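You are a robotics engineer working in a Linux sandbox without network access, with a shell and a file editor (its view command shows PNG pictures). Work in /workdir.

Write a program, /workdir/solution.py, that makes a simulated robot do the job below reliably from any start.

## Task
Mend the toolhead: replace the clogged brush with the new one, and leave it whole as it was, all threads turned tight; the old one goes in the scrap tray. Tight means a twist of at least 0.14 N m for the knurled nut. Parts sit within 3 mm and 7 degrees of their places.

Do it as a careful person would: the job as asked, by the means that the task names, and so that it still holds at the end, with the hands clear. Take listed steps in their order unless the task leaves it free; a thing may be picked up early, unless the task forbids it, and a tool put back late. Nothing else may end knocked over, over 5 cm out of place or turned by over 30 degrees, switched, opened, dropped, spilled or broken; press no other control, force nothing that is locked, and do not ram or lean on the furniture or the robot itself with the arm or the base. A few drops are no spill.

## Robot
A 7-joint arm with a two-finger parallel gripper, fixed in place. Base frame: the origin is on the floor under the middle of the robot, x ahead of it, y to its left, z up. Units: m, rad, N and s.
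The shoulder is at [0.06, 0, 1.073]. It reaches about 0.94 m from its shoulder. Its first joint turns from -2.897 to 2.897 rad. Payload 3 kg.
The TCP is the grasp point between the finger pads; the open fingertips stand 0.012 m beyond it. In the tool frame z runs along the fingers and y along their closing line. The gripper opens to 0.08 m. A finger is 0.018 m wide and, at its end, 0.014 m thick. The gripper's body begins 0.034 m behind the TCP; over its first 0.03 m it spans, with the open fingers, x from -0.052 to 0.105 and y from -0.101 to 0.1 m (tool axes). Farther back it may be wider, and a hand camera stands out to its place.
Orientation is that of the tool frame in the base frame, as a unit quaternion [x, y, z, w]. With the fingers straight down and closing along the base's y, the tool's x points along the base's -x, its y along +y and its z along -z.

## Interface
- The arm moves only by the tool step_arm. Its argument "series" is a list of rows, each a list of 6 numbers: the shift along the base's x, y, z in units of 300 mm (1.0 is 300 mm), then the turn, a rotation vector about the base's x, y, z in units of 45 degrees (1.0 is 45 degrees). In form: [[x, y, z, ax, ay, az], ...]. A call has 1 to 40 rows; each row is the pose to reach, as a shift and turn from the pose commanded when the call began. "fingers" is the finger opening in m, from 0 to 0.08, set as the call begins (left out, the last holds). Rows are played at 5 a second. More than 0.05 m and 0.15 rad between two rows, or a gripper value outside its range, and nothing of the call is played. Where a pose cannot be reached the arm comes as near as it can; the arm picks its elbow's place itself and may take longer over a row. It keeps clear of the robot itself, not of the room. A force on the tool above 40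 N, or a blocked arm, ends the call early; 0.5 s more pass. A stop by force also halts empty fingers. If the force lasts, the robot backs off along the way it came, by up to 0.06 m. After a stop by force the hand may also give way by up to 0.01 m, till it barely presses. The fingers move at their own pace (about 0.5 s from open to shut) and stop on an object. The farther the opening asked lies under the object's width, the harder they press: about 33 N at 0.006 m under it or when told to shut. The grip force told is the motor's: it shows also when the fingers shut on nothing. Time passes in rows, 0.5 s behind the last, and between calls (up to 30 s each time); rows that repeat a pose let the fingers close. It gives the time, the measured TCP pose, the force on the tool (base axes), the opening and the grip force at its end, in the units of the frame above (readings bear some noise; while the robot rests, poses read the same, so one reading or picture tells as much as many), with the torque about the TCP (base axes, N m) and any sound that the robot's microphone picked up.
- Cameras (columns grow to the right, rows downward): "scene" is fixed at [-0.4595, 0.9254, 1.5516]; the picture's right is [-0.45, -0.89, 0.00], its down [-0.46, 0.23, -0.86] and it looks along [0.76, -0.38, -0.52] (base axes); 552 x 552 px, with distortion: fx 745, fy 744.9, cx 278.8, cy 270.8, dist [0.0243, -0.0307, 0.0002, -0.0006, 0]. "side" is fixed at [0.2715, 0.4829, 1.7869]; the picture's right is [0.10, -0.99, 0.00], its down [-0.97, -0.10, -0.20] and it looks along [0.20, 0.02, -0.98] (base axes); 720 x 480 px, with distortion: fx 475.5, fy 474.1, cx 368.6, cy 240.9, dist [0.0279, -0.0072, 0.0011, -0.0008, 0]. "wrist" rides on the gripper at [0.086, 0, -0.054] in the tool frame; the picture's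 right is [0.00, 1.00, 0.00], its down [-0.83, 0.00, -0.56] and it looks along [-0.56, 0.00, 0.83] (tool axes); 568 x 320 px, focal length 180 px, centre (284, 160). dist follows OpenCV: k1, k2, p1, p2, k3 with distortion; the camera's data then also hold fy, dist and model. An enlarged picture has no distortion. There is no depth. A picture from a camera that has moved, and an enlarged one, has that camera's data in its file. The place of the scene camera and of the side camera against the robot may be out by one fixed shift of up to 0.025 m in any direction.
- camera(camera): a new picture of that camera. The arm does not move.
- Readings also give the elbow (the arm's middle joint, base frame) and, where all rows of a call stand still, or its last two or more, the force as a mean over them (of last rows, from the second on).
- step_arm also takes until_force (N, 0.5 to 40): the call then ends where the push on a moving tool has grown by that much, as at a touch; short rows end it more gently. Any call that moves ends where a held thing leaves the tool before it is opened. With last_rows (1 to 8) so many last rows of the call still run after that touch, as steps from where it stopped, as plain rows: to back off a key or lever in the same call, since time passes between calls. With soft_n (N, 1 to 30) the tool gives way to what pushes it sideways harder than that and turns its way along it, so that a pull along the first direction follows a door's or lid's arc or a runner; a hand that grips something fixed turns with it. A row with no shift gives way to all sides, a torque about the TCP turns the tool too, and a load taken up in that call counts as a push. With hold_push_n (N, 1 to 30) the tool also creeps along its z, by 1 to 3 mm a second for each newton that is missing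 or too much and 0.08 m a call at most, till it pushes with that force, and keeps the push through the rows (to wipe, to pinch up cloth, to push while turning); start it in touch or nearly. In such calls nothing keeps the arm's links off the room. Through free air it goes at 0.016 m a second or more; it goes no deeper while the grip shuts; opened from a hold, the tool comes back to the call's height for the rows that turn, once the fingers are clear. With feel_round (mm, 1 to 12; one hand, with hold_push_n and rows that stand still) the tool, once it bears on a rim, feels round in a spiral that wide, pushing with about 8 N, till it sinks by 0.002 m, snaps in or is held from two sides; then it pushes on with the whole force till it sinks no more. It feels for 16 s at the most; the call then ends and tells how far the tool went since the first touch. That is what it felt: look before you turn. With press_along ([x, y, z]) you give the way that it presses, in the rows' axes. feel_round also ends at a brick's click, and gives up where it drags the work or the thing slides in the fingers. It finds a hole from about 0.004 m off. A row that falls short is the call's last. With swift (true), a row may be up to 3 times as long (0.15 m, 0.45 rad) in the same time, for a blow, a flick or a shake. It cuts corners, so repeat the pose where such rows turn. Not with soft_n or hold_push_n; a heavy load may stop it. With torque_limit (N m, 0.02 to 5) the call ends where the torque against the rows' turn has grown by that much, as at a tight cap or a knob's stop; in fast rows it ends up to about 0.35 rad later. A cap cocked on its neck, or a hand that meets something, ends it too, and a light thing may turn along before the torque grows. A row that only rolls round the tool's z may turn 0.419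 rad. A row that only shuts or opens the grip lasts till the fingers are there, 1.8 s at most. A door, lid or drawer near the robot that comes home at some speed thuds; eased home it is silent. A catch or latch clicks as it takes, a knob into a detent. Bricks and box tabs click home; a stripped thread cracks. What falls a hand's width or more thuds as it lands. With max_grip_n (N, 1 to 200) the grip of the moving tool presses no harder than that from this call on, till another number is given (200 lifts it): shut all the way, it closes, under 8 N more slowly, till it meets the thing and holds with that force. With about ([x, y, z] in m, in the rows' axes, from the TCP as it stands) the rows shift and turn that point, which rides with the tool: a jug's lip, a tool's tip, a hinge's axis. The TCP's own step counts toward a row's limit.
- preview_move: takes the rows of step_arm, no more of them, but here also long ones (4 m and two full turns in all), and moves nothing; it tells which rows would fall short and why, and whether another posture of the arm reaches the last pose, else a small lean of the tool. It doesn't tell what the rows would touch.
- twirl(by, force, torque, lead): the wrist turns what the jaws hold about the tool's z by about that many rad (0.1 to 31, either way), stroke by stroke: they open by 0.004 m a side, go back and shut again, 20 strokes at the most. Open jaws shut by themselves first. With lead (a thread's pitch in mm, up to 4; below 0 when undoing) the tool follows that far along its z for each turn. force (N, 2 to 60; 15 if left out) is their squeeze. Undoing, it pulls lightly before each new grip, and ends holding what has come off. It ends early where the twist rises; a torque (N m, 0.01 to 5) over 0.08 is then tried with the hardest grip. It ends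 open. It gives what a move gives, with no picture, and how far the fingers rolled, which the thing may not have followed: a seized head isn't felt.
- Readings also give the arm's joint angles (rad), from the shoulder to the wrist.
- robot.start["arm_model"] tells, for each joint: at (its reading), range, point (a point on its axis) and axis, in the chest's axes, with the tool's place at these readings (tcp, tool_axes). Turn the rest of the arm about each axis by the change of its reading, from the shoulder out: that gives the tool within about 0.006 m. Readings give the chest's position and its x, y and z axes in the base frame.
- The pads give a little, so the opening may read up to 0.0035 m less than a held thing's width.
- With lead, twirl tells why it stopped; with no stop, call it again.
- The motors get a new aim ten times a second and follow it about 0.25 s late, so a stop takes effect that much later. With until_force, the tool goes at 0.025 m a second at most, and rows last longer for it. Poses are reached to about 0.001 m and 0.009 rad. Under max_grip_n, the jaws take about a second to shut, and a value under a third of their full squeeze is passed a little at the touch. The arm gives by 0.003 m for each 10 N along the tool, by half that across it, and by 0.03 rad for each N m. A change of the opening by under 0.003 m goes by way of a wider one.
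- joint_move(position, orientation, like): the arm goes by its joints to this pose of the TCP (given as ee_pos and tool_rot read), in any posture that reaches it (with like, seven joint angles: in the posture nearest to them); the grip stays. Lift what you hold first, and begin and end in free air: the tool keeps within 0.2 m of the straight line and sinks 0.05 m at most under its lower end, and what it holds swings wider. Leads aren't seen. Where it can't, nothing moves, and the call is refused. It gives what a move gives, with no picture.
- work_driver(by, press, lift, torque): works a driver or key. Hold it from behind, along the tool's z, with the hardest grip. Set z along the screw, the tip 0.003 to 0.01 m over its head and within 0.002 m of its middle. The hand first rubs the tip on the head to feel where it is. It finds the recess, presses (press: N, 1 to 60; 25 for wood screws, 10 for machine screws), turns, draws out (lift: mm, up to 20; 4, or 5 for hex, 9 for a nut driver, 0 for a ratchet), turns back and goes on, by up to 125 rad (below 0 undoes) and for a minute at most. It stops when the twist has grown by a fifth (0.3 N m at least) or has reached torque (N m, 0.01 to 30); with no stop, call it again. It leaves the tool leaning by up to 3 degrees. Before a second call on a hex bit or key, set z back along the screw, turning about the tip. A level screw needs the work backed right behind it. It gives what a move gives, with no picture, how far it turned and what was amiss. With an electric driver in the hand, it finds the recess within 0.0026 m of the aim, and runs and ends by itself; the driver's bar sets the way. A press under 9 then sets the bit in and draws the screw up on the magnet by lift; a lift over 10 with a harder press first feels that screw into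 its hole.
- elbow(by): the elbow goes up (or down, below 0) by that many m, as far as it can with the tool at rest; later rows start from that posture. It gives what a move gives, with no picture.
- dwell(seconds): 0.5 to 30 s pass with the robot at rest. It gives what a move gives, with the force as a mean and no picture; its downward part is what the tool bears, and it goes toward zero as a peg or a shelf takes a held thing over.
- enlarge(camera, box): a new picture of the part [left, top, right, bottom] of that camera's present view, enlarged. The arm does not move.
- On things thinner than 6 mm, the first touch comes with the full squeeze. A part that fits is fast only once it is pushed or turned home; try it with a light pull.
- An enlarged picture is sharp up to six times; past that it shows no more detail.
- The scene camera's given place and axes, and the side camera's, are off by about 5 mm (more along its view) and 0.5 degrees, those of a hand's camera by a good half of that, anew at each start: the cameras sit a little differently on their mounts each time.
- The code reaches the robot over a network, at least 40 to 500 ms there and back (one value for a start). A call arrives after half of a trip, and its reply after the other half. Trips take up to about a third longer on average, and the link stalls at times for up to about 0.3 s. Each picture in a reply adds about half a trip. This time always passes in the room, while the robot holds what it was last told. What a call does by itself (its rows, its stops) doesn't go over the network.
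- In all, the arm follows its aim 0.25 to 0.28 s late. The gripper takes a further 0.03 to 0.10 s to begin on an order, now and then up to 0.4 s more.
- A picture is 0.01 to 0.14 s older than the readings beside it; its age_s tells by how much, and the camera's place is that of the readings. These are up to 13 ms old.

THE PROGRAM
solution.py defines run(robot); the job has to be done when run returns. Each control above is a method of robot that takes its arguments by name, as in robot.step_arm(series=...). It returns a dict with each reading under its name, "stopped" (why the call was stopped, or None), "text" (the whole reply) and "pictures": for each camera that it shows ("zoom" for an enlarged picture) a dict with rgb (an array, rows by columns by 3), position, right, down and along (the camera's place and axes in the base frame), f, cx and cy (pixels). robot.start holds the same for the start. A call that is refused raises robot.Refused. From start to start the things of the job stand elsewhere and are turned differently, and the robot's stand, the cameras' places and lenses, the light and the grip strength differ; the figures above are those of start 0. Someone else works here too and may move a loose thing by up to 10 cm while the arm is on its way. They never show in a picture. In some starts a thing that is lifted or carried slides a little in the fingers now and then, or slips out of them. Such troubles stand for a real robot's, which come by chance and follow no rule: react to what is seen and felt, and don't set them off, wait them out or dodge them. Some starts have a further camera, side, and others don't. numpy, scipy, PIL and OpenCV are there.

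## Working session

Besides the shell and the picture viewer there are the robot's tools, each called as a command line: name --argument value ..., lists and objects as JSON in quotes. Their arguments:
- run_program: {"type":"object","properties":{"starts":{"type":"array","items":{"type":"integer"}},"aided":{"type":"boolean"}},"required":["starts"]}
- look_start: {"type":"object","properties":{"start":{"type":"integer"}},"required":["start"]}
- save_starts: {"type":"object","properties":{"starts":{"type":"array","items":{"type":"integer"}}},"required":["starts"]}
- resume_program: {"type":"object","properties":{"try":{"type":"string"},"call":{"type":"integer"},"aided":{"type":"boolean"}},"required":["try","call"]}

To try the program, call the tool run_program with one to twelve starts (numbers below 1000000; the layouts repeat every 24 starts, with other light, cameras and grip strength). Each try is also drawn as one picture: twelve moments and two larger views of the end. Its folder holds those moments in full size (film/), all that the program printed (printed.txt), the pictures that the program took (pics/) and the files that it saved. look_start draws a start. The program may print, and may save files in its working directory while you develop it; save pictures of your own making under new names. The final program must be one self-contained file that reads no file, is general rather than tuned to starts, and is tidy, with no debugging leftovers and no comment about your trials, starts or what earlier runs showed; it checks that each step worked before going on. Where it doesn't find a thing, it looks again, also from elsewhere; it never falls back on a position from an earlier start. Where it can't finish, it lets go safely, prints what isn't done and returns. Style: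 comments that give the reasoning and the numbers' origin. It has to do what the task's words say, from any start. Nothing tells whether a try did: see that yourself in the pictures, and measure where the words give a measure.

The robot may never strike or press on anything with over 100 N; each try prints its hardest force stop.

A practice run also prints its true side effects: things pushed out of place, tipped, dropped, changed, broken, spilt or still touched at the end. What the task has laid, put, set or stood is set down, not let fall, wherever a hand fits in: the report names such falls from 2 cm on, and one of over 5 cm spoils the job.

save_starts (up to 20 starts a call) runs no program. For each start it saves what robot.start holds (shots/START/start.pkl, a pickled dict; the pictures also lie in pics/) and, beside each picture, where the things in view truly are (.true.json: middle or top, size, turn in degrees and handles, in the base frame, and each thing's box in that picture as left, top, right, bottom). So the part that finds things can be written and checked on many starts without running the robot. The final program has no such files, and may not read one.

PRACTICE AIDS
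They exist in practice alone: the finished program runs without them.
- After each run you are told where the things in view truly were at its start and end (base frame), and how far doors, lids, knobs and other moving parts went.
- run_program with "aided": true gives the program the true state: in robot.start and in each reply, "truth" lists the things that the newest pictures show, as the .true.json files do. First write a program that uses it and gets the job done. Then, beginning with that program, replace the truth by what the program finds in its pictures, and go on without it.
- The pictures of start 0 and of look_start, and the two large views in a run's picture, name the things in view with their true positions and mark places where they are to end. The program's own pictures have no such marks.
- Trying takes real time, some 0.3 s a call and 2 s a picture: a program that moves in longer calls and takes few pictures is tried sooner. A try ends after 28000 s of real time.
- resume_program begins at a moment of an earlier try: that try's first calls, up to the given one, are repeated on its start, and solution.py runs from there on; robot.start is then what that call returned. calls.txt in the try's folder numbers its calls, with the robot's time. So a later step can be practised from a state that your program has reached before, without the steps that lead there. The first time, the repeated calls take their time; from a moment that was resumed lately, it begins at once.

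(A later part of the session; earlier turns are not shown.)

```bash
        options = []
        for tilt in tilts:
            cost, s = self.best([self.grip_at(name, yaw, tilt) for yaw in yaws], ignore)
            if not self.on_head(name):
                point = self.seat(name).out(GRIPS[name].standing * MM * UP)
                cost += self.best([stance(point, yaw, tilt) for yaw in self.yaws(point)], self.together("dock"))[0]
            options.append((cost + abs(tilt - tilts[0]), s))
        return min(options, key=lambda option: option[0])[1]

    def descend(self, goal, opening):
        """Comes down to a stance with the fingers that far open."""
        arm = self.arm
        arm.fingers(opening)
        arm.settle(at_height(goal, arm.pose.p[2]))
        if arm.slide(goal, stride=0.02) and arm.pose.p[2] - goal[2] > 4 * MM:
            raise Trouble("the hand met something on its way down")
        arm.settle(at_height(goal, max(goal[2], arm.pose.p[2] - MM)))

    def riders(self, name):
        """The part and those that come along with it, each with its height along it once it is upright."""
        pose, parts = self.places[name], {name: 0.0}
        if name in BRUSHES:
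            parts.update(zip(self.threaded(name), RING_SEATS))
        elif name == "buffer" and np.linalg.norm(self.places["sleeve"].p - pose.out(12 * MM * UP)) < 5 * MM:
            parts["sleeve"] = 12 * MM
        return parts

    def shut(self, name):
        """Shuts the fingers on a part, and checks its width; the pads give by up to 3.5 mm."""
        arm = self.arm
        arm.fingers(0.0)
        if not -4 * MM < arm.opening - GRIPS[name].width < 3 * MM:
            self.lose(name)
            raise Trouble(f"the fingers missed the {name}")
        arm.gripped, self.load = arm.opening, self.riders(name)
        # The pads centre it between them and square it to their closing line.
        self.held = arm.pose.inverse() * self.places[name]
        self.held = Pose(self.held.p * [1, 0, 1], tool_at(stance([0, 0, 0], 0, self.lean())).R.T)
        for part in self.load:
            del self.places[part]

    def grip(self, name):
        """Goes to a part and shuts the fingers on it."""
        goal = self.approach(lambda: self.plan_grip(name))
        # The top of a stack shows best, and tells where what is under it stands.
        top = list(self.riders(name))[-1] if name in RINGS else name
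        self.require(top)
        if top != name:
            self.places[name] = self.places[top] * Pose(-12 * MM * UP)
        self.descend(self.grip_at(name, *goal[3:]), GRIPS[name].opening)
        self.shut(name)

    def comes_free(self, twist=0.0):
        """Raises the held part by 6 mm, turning it, and weighs it. If the toolhead came along, it is set back.

        A part weighs under 0.7 N, and the toolhead, which only stands in its dock, over 2 N.
        """
        arm = self.arm
        before = arm.stance
        arm.move(before + [0, 0, 6 * MM, twist, 0], pace=1.5 * MM)
        if arm.load() > -1.3:
            return True
        arm.slide(at_height(arm.stance, before[2]))
        return False

    def lift(self):
        """Draws the load straight up and aloft, gently, since it has to come off or out of its post."""
        arm = self.arm
        start = arm.stance
        if arm.slide(self.aloft(start), force=6, stride=0.025):
            name = self.name
            arm.slide(start)
            self.let_go(arm.pose * self.held)
            raise Trouble(f"the {name} is caught")

    def take(self, name):
        self.grip(name)
        self.lift()

    def note(self, pose):
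        """Notes that the load is out of the fingers, in that pose."""
        for part, height in self.load.items():
            self.places[part] = pose * Pose(height * UP)
        self.load = {}

    def open(self, pose):
        self.arm.fingers(GRIPS[self.name].opening)
        self.note(pose)

    def let_go(self, pose):
        self.open(pose)
        self.arm.move(self.aloft(self.arm.stance), pace=0.015)

    def leave(self, pose, within=6 * MM):
        """Lets go, and looks whether the parts are where they were put. If not, they will be searched for."""
        parts = list(self.load)
        self.let_go(pose)
        if abs(self.arm.stance[4]) > 0.4:
            self.travel(self.lookout(middle_of(SHAPES[parts[0]], pose), 0.8))
        for part in parts:
            if not self.measure(part, within):
                self.lose(part)

    def upright(self, foot, yaw):
        """The stance that stands the held part upright with its foot there."""
        return stance(foot - tool_at(stance([0, 0, 0], yaw, self.lean())).R @ self.held.p, yaw, self.lean())

    def plan_upright(self, foot, ignore):
        return self.best([self.upright(foot, yaw) for yaw in self.yaws(foot)], ignore)[1]

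    def lower(self, foot, mouth, slack=4 * MM, tip=None):
        """Lowers the held part till it rests with its foot at that point, or no more than slack over it.

        It is lined up over the height mouth. tip is the height of a brush's tip that the palm must not meet.
        """
        arm, yaw = self.arm, self.arm.stance[3]

        def aim(offset=np.zeros(3)):
            self.measure_held()
            return self.upright(foot + offset, yaw)

        goal = aim()
        arm.settle(at_height(goal, arm.pose.p[2]))
        over = goal[2] + mouth - foot[2] + 0.012
        if arm.pose.p[2] > over + 0.02:
            if arm.slide(at_height(goal, over), stride=0.06):
                raise Trouble(f"the {self.name} met something on its way down")
            goal = aim()
        # Where it catches on a rim, it is raised a little and tried 1.8 mm to each side.
        for side in range(5):
            arm.settle(at_height(goal, arm.pose.p[2]))
            bottom = max(goal[2] - 7 * MM, goal[2] + self.table.z + 2 * MM - arm.hull(goal)[:, 2].min())
            if tip and abs(goal[4]) < 0.75:
                bottom = max(bottom, tip + 2 * MM - PALM / np.cos(goal[4]))
            arm.slide(at_height(goal, bottom))
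            rest = arm.pose.p[2] - goal[2]
            if rest < -5.5 * MM:
                raise Trouble(f"the {self.name} finds nothing to rest on")
            if rest < max(slack, bottom - goal[2] + 2 * MM):
                return
            arm.slide(at_height(arm.stance, arm.pose.p[2] + 4 * MM), force=6)
            goal = aim(1.8 * MM * heading(yaw + side * np.pi / 2))
        raise Trouble(f"the {self.name} does not go down")

    def park(self):
        """Stands the held part on the table."""
        goal = self.approach(lambda: self.plan_upright(self.parking(), ()))
        foot = self.floor((tool_at(goal) * self.held).p[None])[0]
        self.lower(foot, foot[2], slack=8 * MM)
        self.leave(Pose(foot))

    def lay(self, place, allowed, ignore, check=None):
        """Lays the held part on its side at the floor point that place gives, its top in an allowed direction."""
        arm, name = self.arm, self.name
        self.measure_held()

        def laid(yaw):
            # A brush is let down foot first, 10 degrees off level, which keeps the hand over the tray's rim.
            tilt = self.lean() - np.sign(self.lean()) * (1.4 if name in BRUSHES else np.pi / 2)
            part = tool_at(stance([0, 0, 0], yaw, tilt)) * self.held
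            lowest = np.vstack(rims(self.shape_of(self.load), part))[:, 2].min()
            s = stance(spot - [*middle_of(SHAPES[name], part)[:2], lowest], yaw, tilt)
            s[2] += max(spot[2] + 2 * MM - arm.hull(s)[:, 2].min(), 0)
            return s, np.arctan2(part.axis[1], part.axis[0])

        def planner():
            nonlocal spot
            spot = place()
            return self.best([s for s, top in map(laid, self.yaws(spot)) if allowed(top, spot)], ignore)[1]

        spot = None
        yaw = self.approach(planner)[3]
        if check:
            self.require(check, 8 * MM)
            spot = place()
        self.measure_held()
        goal, top = laid(yaw)
        arm.settle(at_height(goal, arm.pose.p[2]))
        if not arm.slide(at_height(goal, goal[2] + 0.025), stride=0.06):
            arm.slide(at_height(goal, goal[2] - 3 * MM), force=2.5)
        if arm.pose.p[2] - goal[2] > 0.012:
            raise Trouble(f"the {name} does not get down")
        if check:
            self.require(check, 8 * MM)
        self.leave(lying(name, top).moved(spot), 12 * MM)

    def lay_handy(self):
        """Lays the held part on the table with its top toward the robot's left, where a leaning hand reaches well."""
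        self.lay(self.parking, lambda top, spot: np.cos(top - self.arm.bearing(spot) - 2.2) > 0.85, ())

    def recover(self, trouble):
        """Gets the hand clear after a trouble. What it still carries, it keeps."""
        arm = self.arm
        if self.load and isinstance(trouble, Slipped):
            self.lose(*self.load)
            arm.gripped, width = None, arm.gripped
            arm.load()
            arm.gripped = width
        if self.load and (not arm.gripped or arm.empty()):
            self.lose(*self.load)
            self.open(arm.pose * self.held)
        elif not self.load:
            arm.fingers(min(arm.opening + 0.015, 0.08))
        if "cap" in self.places or self.load:
            top = self.aloft(arm.stance)
            if arm.pose.p[2] < top[2]:
                arm.slide(top, force=8, stride=0.03)


# ---------------------------------------------------------------------------------------------
# The job
# ---------------------------------------------------------------------------------------------

class Job(Handling):
    def __init__(self, robot):
        super().__init__(robot)
        self.camera = robot.start["pictures"]["scene"]
        self.ready = False      # the table is mapped and the camera calibrated
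        self.tight = False      # the nut
        self.fast = False       # the cap
        self.checked = False    # the last look

    def look_round(self):
        self.survey(self.camera)
        self.measure_toolhead()
        self.ready = True

    def cap_off(self):
        self.grip("cap")
        # A straight pull would lift the whole toolhead; a small twist pops the cap, and it must rise meanwhile,
        # or it snaps on again. The first twist is toward the middle of the wrist's range.
        way = np.sign(self.yaws(self.arm.pose.p).mean() - self.arm.stance[3])
        if not any(self.comes_free(way * twist) for twist in (0.25, 0.5, -0.5)):
            self.let_go(self.seat("cap"))
            raise Trouble("the cap does not come off")
        self.lift()

    def nut_stance(self, yaw):
        """Upright over the nut, the palm 3 mm clear of the brush's tip; the fingertips then hold its top 5 mm."""
        return stance([*self.places["dock"].p[:2], self.brush_tip() - PALM + 3 * MM], yaw, 0)

    def down_to_nut(self, yaw):
        self.approach(lambda: self.nut_stance(yaw))
        self.require("nut")
        self.descend(self.nut_stance(yaw), 0.05)

    def nut_off(self):
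        """Undoes the nut in strokes over the wrist's whole range; its 22 rad take five.

        The toolhead hangs on it meanwhile, square in its dock, and sinks away as the thread ends.
        So the nut is never let go half off, where it would fall back askew and bind.
        """
        arm, yaws = self.arm, self.yaws(self.places["dock"].p)
        self.down_to_nut(yaws[1])
        for _ in range(8):
            self.shut("nut")
            if self.comes_free(yaws[-2] - yaws[1]):
                return self.lift()
            self.open(Pose(np.minimum(self.seat("nut").p + [0, 0, THREAD], [9, 9, (arm.pose * self.held).p[2] + 1.1 * MM])))
            arm.move(self.nut_stance(yaws[1]))
            arm.settle(self.nut_stance(yaws[1]))
        raise Trouble("the nut does not come off")

    def rings_on(self):
        """Threads the held rings on the new brush, wherever that stands."""
        height = RING_SEATS[len(self.threaded("new brush"))]

        def foot():
            return self.places["new brush"].out(height * UP)

        self.approach(lambda: self.plan_upright(foot(), self.together("new brush")))
        self.require("new brush")
        tip = self.places["new brush"].p[2] + top_of(BRUSH)
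        self.lower(foot(), tip, slack=8 * MM, tip=tip)
        self.leave(Pose(foot()))

    def into_tray(self):
        def along_tray(top, _):
            return abs(np.sin(top - self.places["tray"].yaw)) < 0.55

        self.lay(lambda: self.places["tray"].out(FLOORS["tray"] * UP), along_tray, ("tray",), check="tray")

    def mount(self, rise=0.0):
        """Lowers the held part onto or into the toolhead, till it rests that high over its seat. Gives that pose."""
        name = self.name
        self.approach(lambda: self.plan_upright(self.seat(name).p, self.together("dock")))
        self.measure("dock")
        pose = self.seat(name).moved(rise * UP)
        if name == "new brush":
            self.lower(pose.p, self.table.z + top_of(DOCK), slack=6 * MM)
        else:
            self.lower(pose.p, self.brush_tip(), tip=self.brush_tip() if name == "nut" else None)
        return pose

    def brush_in(self):
        self.leave(self.mount())

    def nut_on(self):
        self.let_go(self.mount(THREAD))

    def tighten(self):
        """Turns the nut down to 0.23 N m: well over the 0.14 asked for, and under the 0.3 at which the pads slip."""
        arm = self.arm
        self.down_to_nut(arm.bearing(self.places["dock"].p) + 0.8)
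        for _ in range(6):
            stopped = arm.call("twirl", by=7.5, force=20, torque=0.23, lead=1.5)["stopped"] or ""
            if stopped:
                break
            arm.settle(self.nut_stance(arm.stance[3]))
        arm.fingers(0.055)
        arm.move(self.aloft(arm.stance), pace=0.015)
        if not self.locate("nut", self.seat("nut")):
            self.lose("nut")
            raise Trouble("the nut is not on the toolhead")
        # A nut that binds askew gives the twist too, but stands high.
        if self.places["nut"].p[2] - self.seat("nut").p[2] > THREAD / 2:
            self.nut_off()
            raise Trouble("the nut did not run down its thread")
        if "rose to the torque" not in stopped:
            raise Trouble("the nut is not tight yet")
        self.tight = True

    def cap_on(self):
        self.mount()
        self.press_cap()

    def press_cap(self):
        """Pushes the cap home, no harder than it needs, and tries it with a light pull."""
        arm = self.arm
        if not self.load:
            self.grip("cap")
        for force in (14, 22, 32):
            rows = [[0, 0, -k * MM, 0, 0, 0] for k in range(2, 27, 2)]
            if not arm.play(rows, until_force=force):
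                arm.play(-np.array(rows))
            if not self.comes_free():
                self.leave(self.seat("cap"))
                self.fast = "cap" not in self.lost
                return
            arm.slide(at_height(arm.stance, arm.pose.p[2] - 0.012))
        raise Trouble("the cap does not hold")

    def last_look(self):
        """Someone may have moved the tray or the brush in it meanwhile."""
        self.travel(self.lookout(self.places["tray"].p, 0.0))
        self.glance(self.arm.view())
        self.require("tray", 8 * MM)
        self.require("old brush", 12 * MM)
        self.checked = True

    def scrapped(self):
        pose = self.places.get("old brush")
        return pose is not None and self.over("tray", pose.out(np.outer([0, top_of(BRUSH)], UP))).all()

    def missing(self):
        """The parts that the toolhead still lacks, in the order in which they go on."""
        brush = self.on_head("new brush")
        rings = self.threaded("new brush") if brush else []
        there = {"new brush": brush, "buffer": rings[:1] == RINGS[:1], "sleeve": rings == RINGS,
                 "nut": self.tight, "cap": self.fast}
        return [name for name in there if not there[name]]

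    def where_to(self):
        """The step that puts the held part where it has to go now."""
        name = self.name
        if name == "old brush":
            return self.into_tray
        if abs(self.lean()) > 1.05:
            return self.lay_handy
        if name in RINGS and name not in self.lost:
            rings = self.threaded("new brush") + list(self.load)
            if rings == RINGS[:len(rings)] and not is_level(self.places["new brush"]):
                return self.rings_on
        elif name == self.missing()[0] and name not in self.lost:
            return {"new brush": self.brush_in, "nut": self.nut_on, "cap": self.cap_on}[name]
        return self.park

    def next_step(self):
        """The step that the state of things calls for, so the work goes on from wherever a trouble left it."""
        if not self.ready:
            return self.look_round
        if self.lost and self.name not in self.lost:
            return partial(self.find, self.lost[0])
        if self.load:
            return self.where_to()
        part = next(iter(self.missing()), None)
        if part not in (None, "cap") and self.on_head("cap"):
            return self.cap_off
        if part not in (None, "cap", "nut") and self.on_head("nut"):
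            return self.nut_off
        # The rings go straight from the old brush onto the new one, and ride on that into the toolhead.
        for brush in BRUSHES:
            rings = self.threaded(brush)
            if rings and (brush == "old brush" or rings != RINGS[:len(rings)]):
                return partial(self.take, "buffer" if "sleeve" in self.riders("buffer") else rings[-1])
        if not self.scrapped():
            return partial(self.take, "old brush")
        if part is None:
            return None if self.checked else self.last_look
        if part in ("nut", "cap") and self.on_head(part):
            return self.tighten if part == "nut" else self.press_cap
        return partial(self.take, part)

    def work(self):
        """Does step after step. A whole job has 17; the rest is for second tries."""
        troubles = 0
        for _ in range(70):
            step = self.next_step()
            if step is None:
                return
            try:
                step()
            except Trouble as trouble:
                print("Trouble:", trouble)
                troubles += 1
                if troubles > 14:
                    break
                with suppress(Trouble):
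                    self.recover(trouble)
        raise Hopeless("too many tries")

    def withdraw(self):
        """Sets down what the hand still holds, on a bare spot or else where it is, and gets clear."""
        arm = self.arm
        with suppress(Trouble):
            if self.load:
                self.park() if abs(self.lean()) < 1.05 else self.lay_handy()
        with suppress(Trouble):
            if self.load:
                arm.slide(at_height(arm.stance, self.table.z), stride=0.02)
                self.let_go(arm.pose * self.held)
        with suppress(Trouble):
            arm.slide(at_height(arm.stance, arm.pose.p[2] + 0.04), force=8, stride=0.04)

    def undone(self):
        if not self.ready:
            return ["all of the job"]
        return ([] if self.scrapped() else ["the old brush is not in the tray"]) + [
            f"the {name} is not fitted" for name in self.missing()]


def run(robot):
    job = Job(robot)
    try:
        job.work()
    except Hopeless as reason:
        print("Stopping:", reason)
    job.withdraw()
    undone = job.undone()
    print("Not done: " + "; ".join(undone) if undone else "The toolhead is mended, and the old brush is in the tray.")
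EOF
python - <<'EOF'
p='/workdir/src/vision.py'; s=open(p).read()
s=s.replace("import copy\n","import copy\nfrom contextlib import suppress\nfrom dataclasses import dataclass\nfrom functools import partial\n",1)
open(p,'w').write(s)
p='/workdir/src/arm.py'; s=open(p).read()
s=s.replace('''    """A part has left the fingers."""
''','''    """A part has left the fingers."""


class Hopeless(Exception):
    """The job cannot be finished."""
''')
open(p,'w').write(s)
p='/workdir/src/job.py'; s=open(p).read()
s=s.replace("""            self.open(Pose(np.minimum(self.seat("nut").p + [0, 0, THREAD], [9, 9, (arm.pose * self.held).p[2] + 1.1 * MM])))
""","""            self.open(self.seat("nut").moved(THREAD * min(stroke / 5, 1) * UP))
""").replace("""        for _ in range(8):
            self.shut("nut")""","""        for stroke in range(1, 9):
            self.shut("nut")""")
open(p,'w').write(s)
EOF
sed -i 's#src/arm.py src/job.py#src/arm.py src/scene.py src/job.py#' build.sh; bash build.sh; python -m pyflakes solution.py 2>&1 | head
```

```text
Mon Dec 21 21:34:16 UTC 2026
1711 solution.py
python3.13: No module named pyflakes
```

```bash
cd /workdir && ls -la . src old && cat build.sh && wc -l src/*.py
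```

```text
.:
total 160
drwxr-xr-x  8 agent agent  4096 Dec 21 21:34 .
drwxr-xr-x 22 root  root   4096 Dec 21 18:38 ..
-rw-r--r--  1 agent agent   224 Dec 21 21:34 build.sh
-rw-r--r--  1 agent agent  1624 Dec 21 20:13 dev.py
-rw-r--r--  1 agent agent  1368 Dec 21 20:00 e1.py
-rw-r--r--  1 agent agent  4159 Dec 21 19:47 lib.py
-rw-r--r--  1 agent agent   333 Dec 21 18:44 montage.py
drwxr-xr-x  3 agent agent  4096 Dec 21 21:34 old
drwxr-xr-x  2 agent agent  4096 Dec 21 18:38 pics
-rw-r--r--  1 agent agent  1407 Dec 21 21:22 reheld.py
-rw-r--r--  1 agent agent  1874 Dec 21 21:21 rims.py
drwxr-xr-x 52 agent agent  4096 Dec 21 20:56 runs
drwxr-xr-x 14 agent agent  4096 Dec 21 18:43 shots
-rw-r--r--  1 agent agent   135 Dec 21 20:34 show.sh
-rw-r--r--  1 agent agent 80759 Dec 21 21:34 solution.py
drwxr-xr-x  2 agent agent  4096 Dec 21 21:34 src
drwxr-xr-x  3 agent agent  4096 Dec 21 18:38 start0
-rw-r--r--  1 agent agent   440 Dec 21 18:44 tr.py

old:
total 12
drwxr-xr-x 3 agent agent 4096 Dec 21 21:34 .
drwxr-xr-x 8 agent agent 4096 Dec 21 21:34 ..
drwxr-xr-x 2 agent agent 4096 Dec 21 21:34 src_v1

src:
total 104
drwxr-xr-x 2 agent agent  4096 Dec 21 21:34 .
drwxr-xr-x 8 agent agent  4096 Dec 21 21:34 ..
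-rw-r--r-- 1 agent agent  8296 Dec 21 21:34 arm.py
-rw-r--r-- 1 agent agent  6526 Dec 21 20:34 hooks.py
-rw-r--r-- 1 agent agent 22986 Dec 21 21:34 job.py
-rw-r--r-- 1 agent agent 18776 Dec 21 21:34 scene.py
-rw-r--r-- 1 agent agent 15008 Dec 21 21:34 shapes.py
-rw-r--r-- 1 agent agent 15693 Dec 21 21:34 vision.py
cd /workdir; cat src/vision.py src/shapes.py src/arm.py src/scene.py src/job.py > solution.py
[ "$1" = dev ] && cat src/hooks.py >> solution.py
python -c "import ast;ast.parse(open('solution.py').read())"; wc -l solution.py
  177 src/arm.py
   99 src/hooks.py
  514 src/job.py
  357 src/scene.py
  302 src/shapes.py
  361 src/vision.py
 1810 total
```

```bash
cd /workdir && cat src/vision.py
```

```text
import copy
from contextlib import suppress
from dataclasses import dataclass
from functools import partial

import cv2
import numpy as np
from scipy import ndimage
from scipy.spatial.transform import Rotation as Rot

MM = 0.001
UP = np.array([0.0, 0.0, 1.0])


def heading(yaw):
    return np.array([np.cos(yaw), np.sin(yaw), 0.0])


def turn(axis, angle):
    """Rotation matrix about the x, y or z axis."""
    return Rot.from_euler(axis, angle).as_matrix()


def wrap(angle):
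    return (angle + np.pi) % (2 * np.pi) - np.pi


# ---------------------------------------------------------------------------------------------
# Shapes. A shape is a list of pieces along its own z; sizes are given in mm.
# ---------------------------------------------------------------------------------------------

SQUARE = np.column_stack([np.interp(np.arange(65) / 16, range(5), c) for c in ([1, -1, -1, 1, 1], [1, 1, -1, -1, 1])])
ROUND = np.array([heading(a)[:2] for a in np.linspace(0, 2 * np.pi, 41)])
ALONG = np.linspace(0, 1, 11)[:, None]


class Piece:
    """A box (a, b: half sides) or a cone (a, b: radii at z0 and z1), its axis at (x, y).

    'solid' pieces hide what lies behind them; 'lines' names the edges that show in pictures:
    b(ottom), t(op) and s(ides).
    """

    def __init__(self, kind, a, b, z0, z1, x=0.0, y=0.0, bore=0.0, solid=True, lines="bts"):
        self.kind, self.solid, self.lines = kind, solid, lines
        self.a, self.b, self.z0, self.z1, self.bore = a * MM, b * MM, z0 * MM, z1 * MM, bore * MM
        self.centre = np.array([x * MM, y * MM, 0.0])

    def rim(self, z, radius):
        """A closed chain of points round the piece at height z."""
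        flat = SQUARE * [self.a, self.b] if self.kind == "box" else ROUND * radius
        return np.c_[flat, np.full(len(flat), z)] + self.centre

    def edges(self, eye):
        """Short segments (starts, ends) along the edges, as seen from eye in the shape's frame."""
        foot, top = self.rim(self.z0, self.a), self.rim(self.z1, self.b)
        chains = [chain for key, chain in (("b", foot), ("t", top)) if key in self.lines]
        if "s" in self.lines and self.kind == "box":
            chains += [foot[k] + ALONG * (top[k] - foot[k]) for k in range(0, 64, 16)]
        elif "s" in self.lines:
            # The outline of a cone runs where the line of sight grazes it.
            e = eye - self.centre
            r_eye = self.a + (self.b - self.a) * (e[2] - self.z0) / (self.z1 - self.z0)
            graze = np.arccos(np.clip(r_eye / max(np.hypot(e[0], e[1]), 1e-6), -1, 1))
            for side in (graze, -graze):
                d = heading(np.arctan2(e[1], e[0]) + side)
                low, high = self.a * d + self.z0 * UP, self.b * d + self.z1 * UP
                chains.append(self.centre + low + ALONG * (high - low))
        chains = chains or [np.zeros((1, 3))]
        return np.vstack([c[:-1] for c in chains]), np.vstack([c[1:] for c in chains])

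    def hides(self, points, eye):
        """Which points lie behind this piece. It is shrunk a little, so as not to hide its own edges."""
        skin = 0.25 * MM
        p = points - self.centre
        d = eye - points
        d = np.where(np.abs(d) < 1e-9, 1e-9, d)
        ends = (np.array([self.z0 + skin, self.z1 - skin])[:, None] - p[:, 2]) / d[:, 2]
        enter, leave = np.maximum(ends.min(0), 0), np.minimum(ends.max(0), 1)
        if self.kind == "box":
            for k, half in enumerate((self.a - skin, self.b - skin)):
                ends = (np.array([-half, half])[:, None] - p[:, k]) / d[:, k]
                enter, leave = np.maximum(enter, ends.min(0)), np.minimum(leave, ends.max(0))
            return enter < leave
        nearest = np.minimum(np.maximum(-(p * d)[:, :2].sum(1) / (d * d)[:, :2].sum(1), enter), leave)
        off_axis = [np.linalg.norm((p + d * t[:, None])[:, :2], axis=1) for t in (nearest, enter, leave)]
        radius = self.a + (self.b - self.a) * (p[:, 2] + d[:, 2] * nearest - self.z0) / (self.z1 - self.z0)
        return (enter < leave) & (off_axis[0] < radius - skin) & (np.maximum(*off_axis[1:]) > self.bore + skin)


def box(half_x, half_y, z0, z1, **more):
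    return Piece("box", half_x, half_y, z0, z1, **more)


def cone(r0, r1, z0, z1, **more):
    return Piece("cone", r0, r1, z0, z1, **more)


def rod(r, z0, z1, **more):
    return Piece("cone", r, r, z0, z1, **more)


def circle(r, z, **more):
    return Piece("cone", r, r, z - 1, z, solid=False, lines="t", **more)


def raised(shape, height):
    """The shape, that many mm up its axis."""
    pieces = [copy.copy(piece) for piece in shape]
    for piece in pieces:
        piece.z0, piece.z1 = piece.z0 + height * MM, piece.z1 + height * MM
    return pieces


def rims(shape, pose):
    """Points round the foot and the top of each piece of a shape: one array a piece."""
    return [pose.out(np.vstack([piece.rim(piece.z0, piece.a), piece.rim(piece.z1, piece.b)])) for piece in shape]


class Pose:
    """A frame: its origin p and its axes R (columns)."""

    def __init__(self, p, R=np.eye(3)):
        self.p, self.R = np.array(p, float), np.array(R, float)

    def __mul__(self, other):
        return Pose(self.p + self.R @ other.p, self.R @ other.R)

    def inverse(self):
        return Pose(-self.R.T @ self.p, self.R.T)

    def out(self, points):
        return np.asarray(points) @ self.R.T + self.p

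    def into(self, points):
        return (np.asarray(points) - self.p) @ self.R

    def moved(self, shift):
        return Pose(self.p + shift, self.R)

    def varied(self, change):
        """Shifted by change[:3] and turned by the rotation vector change[3:], in its own axes."""
        return self * Pose(change[:3], cv2.Rodrigues(np.array(change[3:6], float))[0])

    @property
    def axis(self):
        return self.R[:, 2]

    @property
    def yaw(self):
        return np.arctan2(self.R[1, 0], self.R[0, 0])


def standing(x, y, z, yaw=0.0):
    return Pose([x, y, z], turn("z", yaw))


def hidden(points, eye, bodies):
    """Which points the bodies, a list of (shape, pose), hide from the eye."""
    out = np.zeros(len(points), bool)
    for shape, pose in bodies:
        p, e = pose.into(points), pose.into(eye)
        for piece in shape:
            if piece.solid:
                out |= piece.hides(p, e)
    return out


# ---------------------------------------------------------------------------------------------
# Pictures of the wrist camera
# ---------------------------------------------------------------------------------------------

# The camera's nominal place on the tool (columns: right, down, along), from the robot's data.
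MOUNT = Pose([0.086, 0.0, -0.054], np.array([[0, 1, 0], [-0.8269, 0, -0.5623], [-0.5623, 0, 0.8269]]).T)


def fingers_shape(opening):
    """The fingers and the palm in the tool frame, a little oversize, to blank them out of pictures."""
    half = opening / MM / 2
    shape = [box(24, 104, -70, -33)]
    for side in (-1, 1):
        shape.append(box(10.5, 8.5, -12, 13, y=side * (half + 7.5)))
        shape.append(box(12, 14, -40, -8, y=side * (half + 15)))
    return shape


class View:
    """One picture with its camera. 'error' is the mount's error (shift, rotation vector)."""

    def __init__(self, picture, opening, error):
        axes = np.array([picture["right"], picture["down"], picture["along"]], float).T
        self.given = Pose(picture["position"], Rot.from_matrix(axes).as_matrix())
        self.tool = self.given * Pose(MOUNT.p, Rot.from_matrix(MOUNT.R).as_matrix()).inverse()
        self.camera = self.given.varied(error)
        self.hand = (fingers_shape(opening), self.tool)
        self.f = picture["f"]
        self.centre = np.array([picture["cx"], picture["cy"]]) - 0.5   # OpenCV counts from pixel middles
        self.rgb = picture["rgb"].astype(np.float32)
        self.size = np.array(self.rgb.shape[1::-1])
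        # Edges are judged against the picture's own brightness, which differs with the light.
        self.image = cv2.GaussianBlur(self.rgb, (0, 0), 0.7) / max(np.median(self.rgb.max(2)), 40)
        self.fields = {}

    def project(self, points, camera=None):
        q = (camera or self.camera).into(points)
        return q[..., :2] / np.maximum(q[..., 2:], 0.01) * self.f + self.centre

    def scale(self, point):
        """Pixels per m at that point."""
        return self.f / max(self.camera.into(point)[2], 0.02)

    def inside(self, uv, margin=2):
        return ((uv > margin) & (uv < self.size - 1 - margin)).all(-1)

    def sample(self, image, uv):
        uv = uv.astype(np.float32)
        return cv2.remap(image, uv[..., 0], uv[..., 1], cv2.INTER_LINEAR, borderMode=cv2.BORDER_REPLICATE)

    def uncovered(self, bodies):
        """A picture that is 0 where the hand or these bodies are, and 1 elsewhere."""
        mask = np.ones(self.rgb.shape[:2], np.float32)
        for shape, pose in [self.hand, *bodies]:
            for points in rims(shape, pose):
                corners = np.clip(self.project(points), -3000, 3000).round().astype(np.int32)
                cv2.fillConvexPoly(mask, cv2.convexHull(corners), 0)
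        return mask

    def field(self, blur):
        """The edges, smeared by blur pixels. The doubled angle keeps their direction and drops their sign."""
        blur = 1.3 ** np.round(np.log(max(blur, 0.6)) / np.log(1.3))
        if blur not in self.fields:
            gx = cv2.Sobel(self.image, cv2.CV_32F, 1, 0) / 8
            gy = cv2.Sobel(self.image, cv2.CV_32F, 0, 1) / 8
            xx, xy, yy = (gx * gx).sum(2), (gx * gy).sum(2), (gy * gy).sum(2)
            field = np.dstack([xx - yy, 2 * xy]) / (xx + yy + EDGE ** 2)[..., None]
            self.fields[blur] = cv2.GaussianBlur(field, (0, 0), blur) * np.float32(blur)
        return self.fields[blur]

    def meet(self, uv, z):
        """Where the rays through these pixels meet the level z."""
        rays = np.c_[(np.atleast_2d(uv) - self.centre) / self.f, np.ones(len(np.atleast_2d(uv)))] @ self.camera.R.T
        return self.camera.p + rays * ((z - self.camera.p[2]) / rays[:, 2])[:, None]


def segments(shape, pose, eye):
    """Starts and ends of all edge segments of a shape, in the base frame."""
    local = pose.into(eye)
    parts = [piece.edges(local) for piece in shape]
    return pose.out(np.vstack([p[0] for p in parts])), pose.out(np.vstack([p[1] for p in parts]))


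def outline(view, shape, pose, others=()):
    """The edges that should show: (indices, points, pixels, normals in the picture, lengths in pixels)."""
    eye = view.camera.p
    starts, ends = segments(shape, pose, eye)
    points = (starts + ends) / 2
    uv = view.project(points)
    along = view.project(ends) - view.project(starts)
    length = np.linalg.norm(along, axis=1)
    seen = view.inside(uv) & (length > 0.05) & ~hidden(points, eye, [(shape, pose), view.hand, *others])
    k = np.flatnonzero(seen)
    return k, points[k], uv[k], along[k, ::-1] * [1, -1] / length[k, None], length[k]


# A step of this share of the picture's brightness per pixel counts as half an edge; grain is about 0.01.
EDGE = 0.035


def scan(view, shape, poses, shifts, grain, others=()):
    """Tries each pose with each shift, and gives the score of all: how well the outline lies on edges.

    grain is the spacing of the trials (m); the edges are smeared that wide, so none falls between two.
    """
    field = view.field(0.6 * grain * view.scale(poses[0].p))
    scores = np.zeros((len(poses), len(shifts)))
    for i, pose in enumerate(poses):
        _, points, _, n, length = outline(view, shape, pose, others)
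        if len(points) < 10:
            continue
        uv = view.project(points[None] + shifts[:, None])
        match = (view.sample(field, uv) * np.c_[n[:, 0] ** 2 - n[:, 1] ** 2, 2 * n[:, 0] * n[:, 1]]).sum(2)
        scores[i] = (match * view.inside(uv)) @ length / length.sum()
    return scores


def nearest_edges(view, uv, normals, reach):
    """For each outline point the offset (pixels) of the best edge within reach, and its strength (0 to 1)."""
    steps = np.arange(-np.ceil(reach) - 1, np.ceil(reach) + 1.1, 0.5)
    tangents = normals[:, ::-1] * [1, -1]
    line = uv[:, None] + steps[None, :, None] * normals[:, None]
    profile = sum(view.sample(view.image, line + s * tangents[:, None]) for s in (-1.2, 0, 1.2)) / 3
    slope = np.linalg.norm(profile[:, 2:] - profile[:, :-2], axis=2)
    at, mid, before, after = steps[2:-2], slope[:, 1:-1], slope[:, :-2], slope[:, 2:]
    strength = mid ** 2 / (mid ** 2 + EDGE ** 2) * (mid >= before) * (mid > after)
    best = (strength * mid ** 0.25 * np.exp(-(at / reach) ** 2)).argmax(1)
    k = np.arange(len(uv)), best
    vertex = 0.5 * (before[k] - after[k]) / np.minimum(before[k] - 2 * mid[k] + after[k], -1e-9)
    return at[best] + 0.5 * np.clip(vertex, -0.5, 0.5), strength[k]


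def match(view, shape, pose, reach, others=()):
    """Pairs the outline with the picture's edges: (indices, edge pixels, normals, weights, support).

    support is the share of the outline that has an edge right under it.
    """
    k, _, uv, normals, length = outline(view, shape, pose, others)
    if len(k) == 0:
        return k, uv, normals, length, 0.0
    scale = view.scale(pose.p)
    offset, strength = nearest_edges(view, uv, normals, max(reach * scale, 1.5))
    close = np.abs(offset) < max(0.35 * MM * scale, 0.9)
    return k, uv + offset[:, None] * normals, normals, strength * length / 10, (strength * close) @ length / length.sum()


def solve(views, pairs, model, start, prior, spread):
    """Robust least squares: the parameters that lay the outline on its paired edges.

    model(parameters) gives (shape, pose, mount error or None); spread is how far each may lie from prior.
    """
    def misses(parameters):
        shape, pose, error = model(parameters)
        out = []
        for view, (k, edges, normals, _, _) in zip(views, pairs):
            camera = view.camera if error is None else view.given.varied(error)
            starts, ends = segments(shape, pose, camera.p)
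            out.append(((view.project((starts[k] + ends[k]) / 2, camera) - edges) * normals).sum(1))
        return np.concatenate(out)

    weights = np.concatenate([p[3] for p in pairs])
    x = np.array(start, float)
    slopes = None
    for _ in range(6):
        miss = misses(x)
        if len(miss) == 0:
            break
        if slopes is None:
            slopes = np.column_stack([(misses(x + 0.01 * s) - miss) / 0.01 for s in np.diag(spread)])
        width = max(1.5 * np.median(np.abs(miss)), 0.7)
        w = weights / (1 + (miss / width) ** 2) ** 2
        normal = slopes.T @ (slopes * w[:, None]) + np.eye(len(x))
        x -= spread * np.linalg.solve(normal, slopes.T @ (w * miss) + (x - prior) / spread)
    return x


def refine(views, model, start, spread, others=(), reaches=(2 * MM, 1.2 * MM, 0.7 * MM, 0.5 * MM)):
    """Draws the model onto the edges, looking less far each round. Gives parameters and support."""
    x, spread = np.array(start, float), np.array(spread, float)
    for reach in reaches:
        shape, pose, error = model(x)
        if error is not None:
            for view in views:
                view.camera = view.given.varied(error)
        pairs = [match(view, shape, pose, reach, others) for view in views]
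        x = solve(views, pairs, model, x, np.array(start, float), spread)
    return x, np.mean([p[4] for p in pairs])


def grid(half, step):
    """Level shifts out to half, as an array of vectors."""
    line = np.arange(-round(half / step), round(half / step) + 1) * step
    return np.array([[x, y, 0.0] for x in line for y in line])
```

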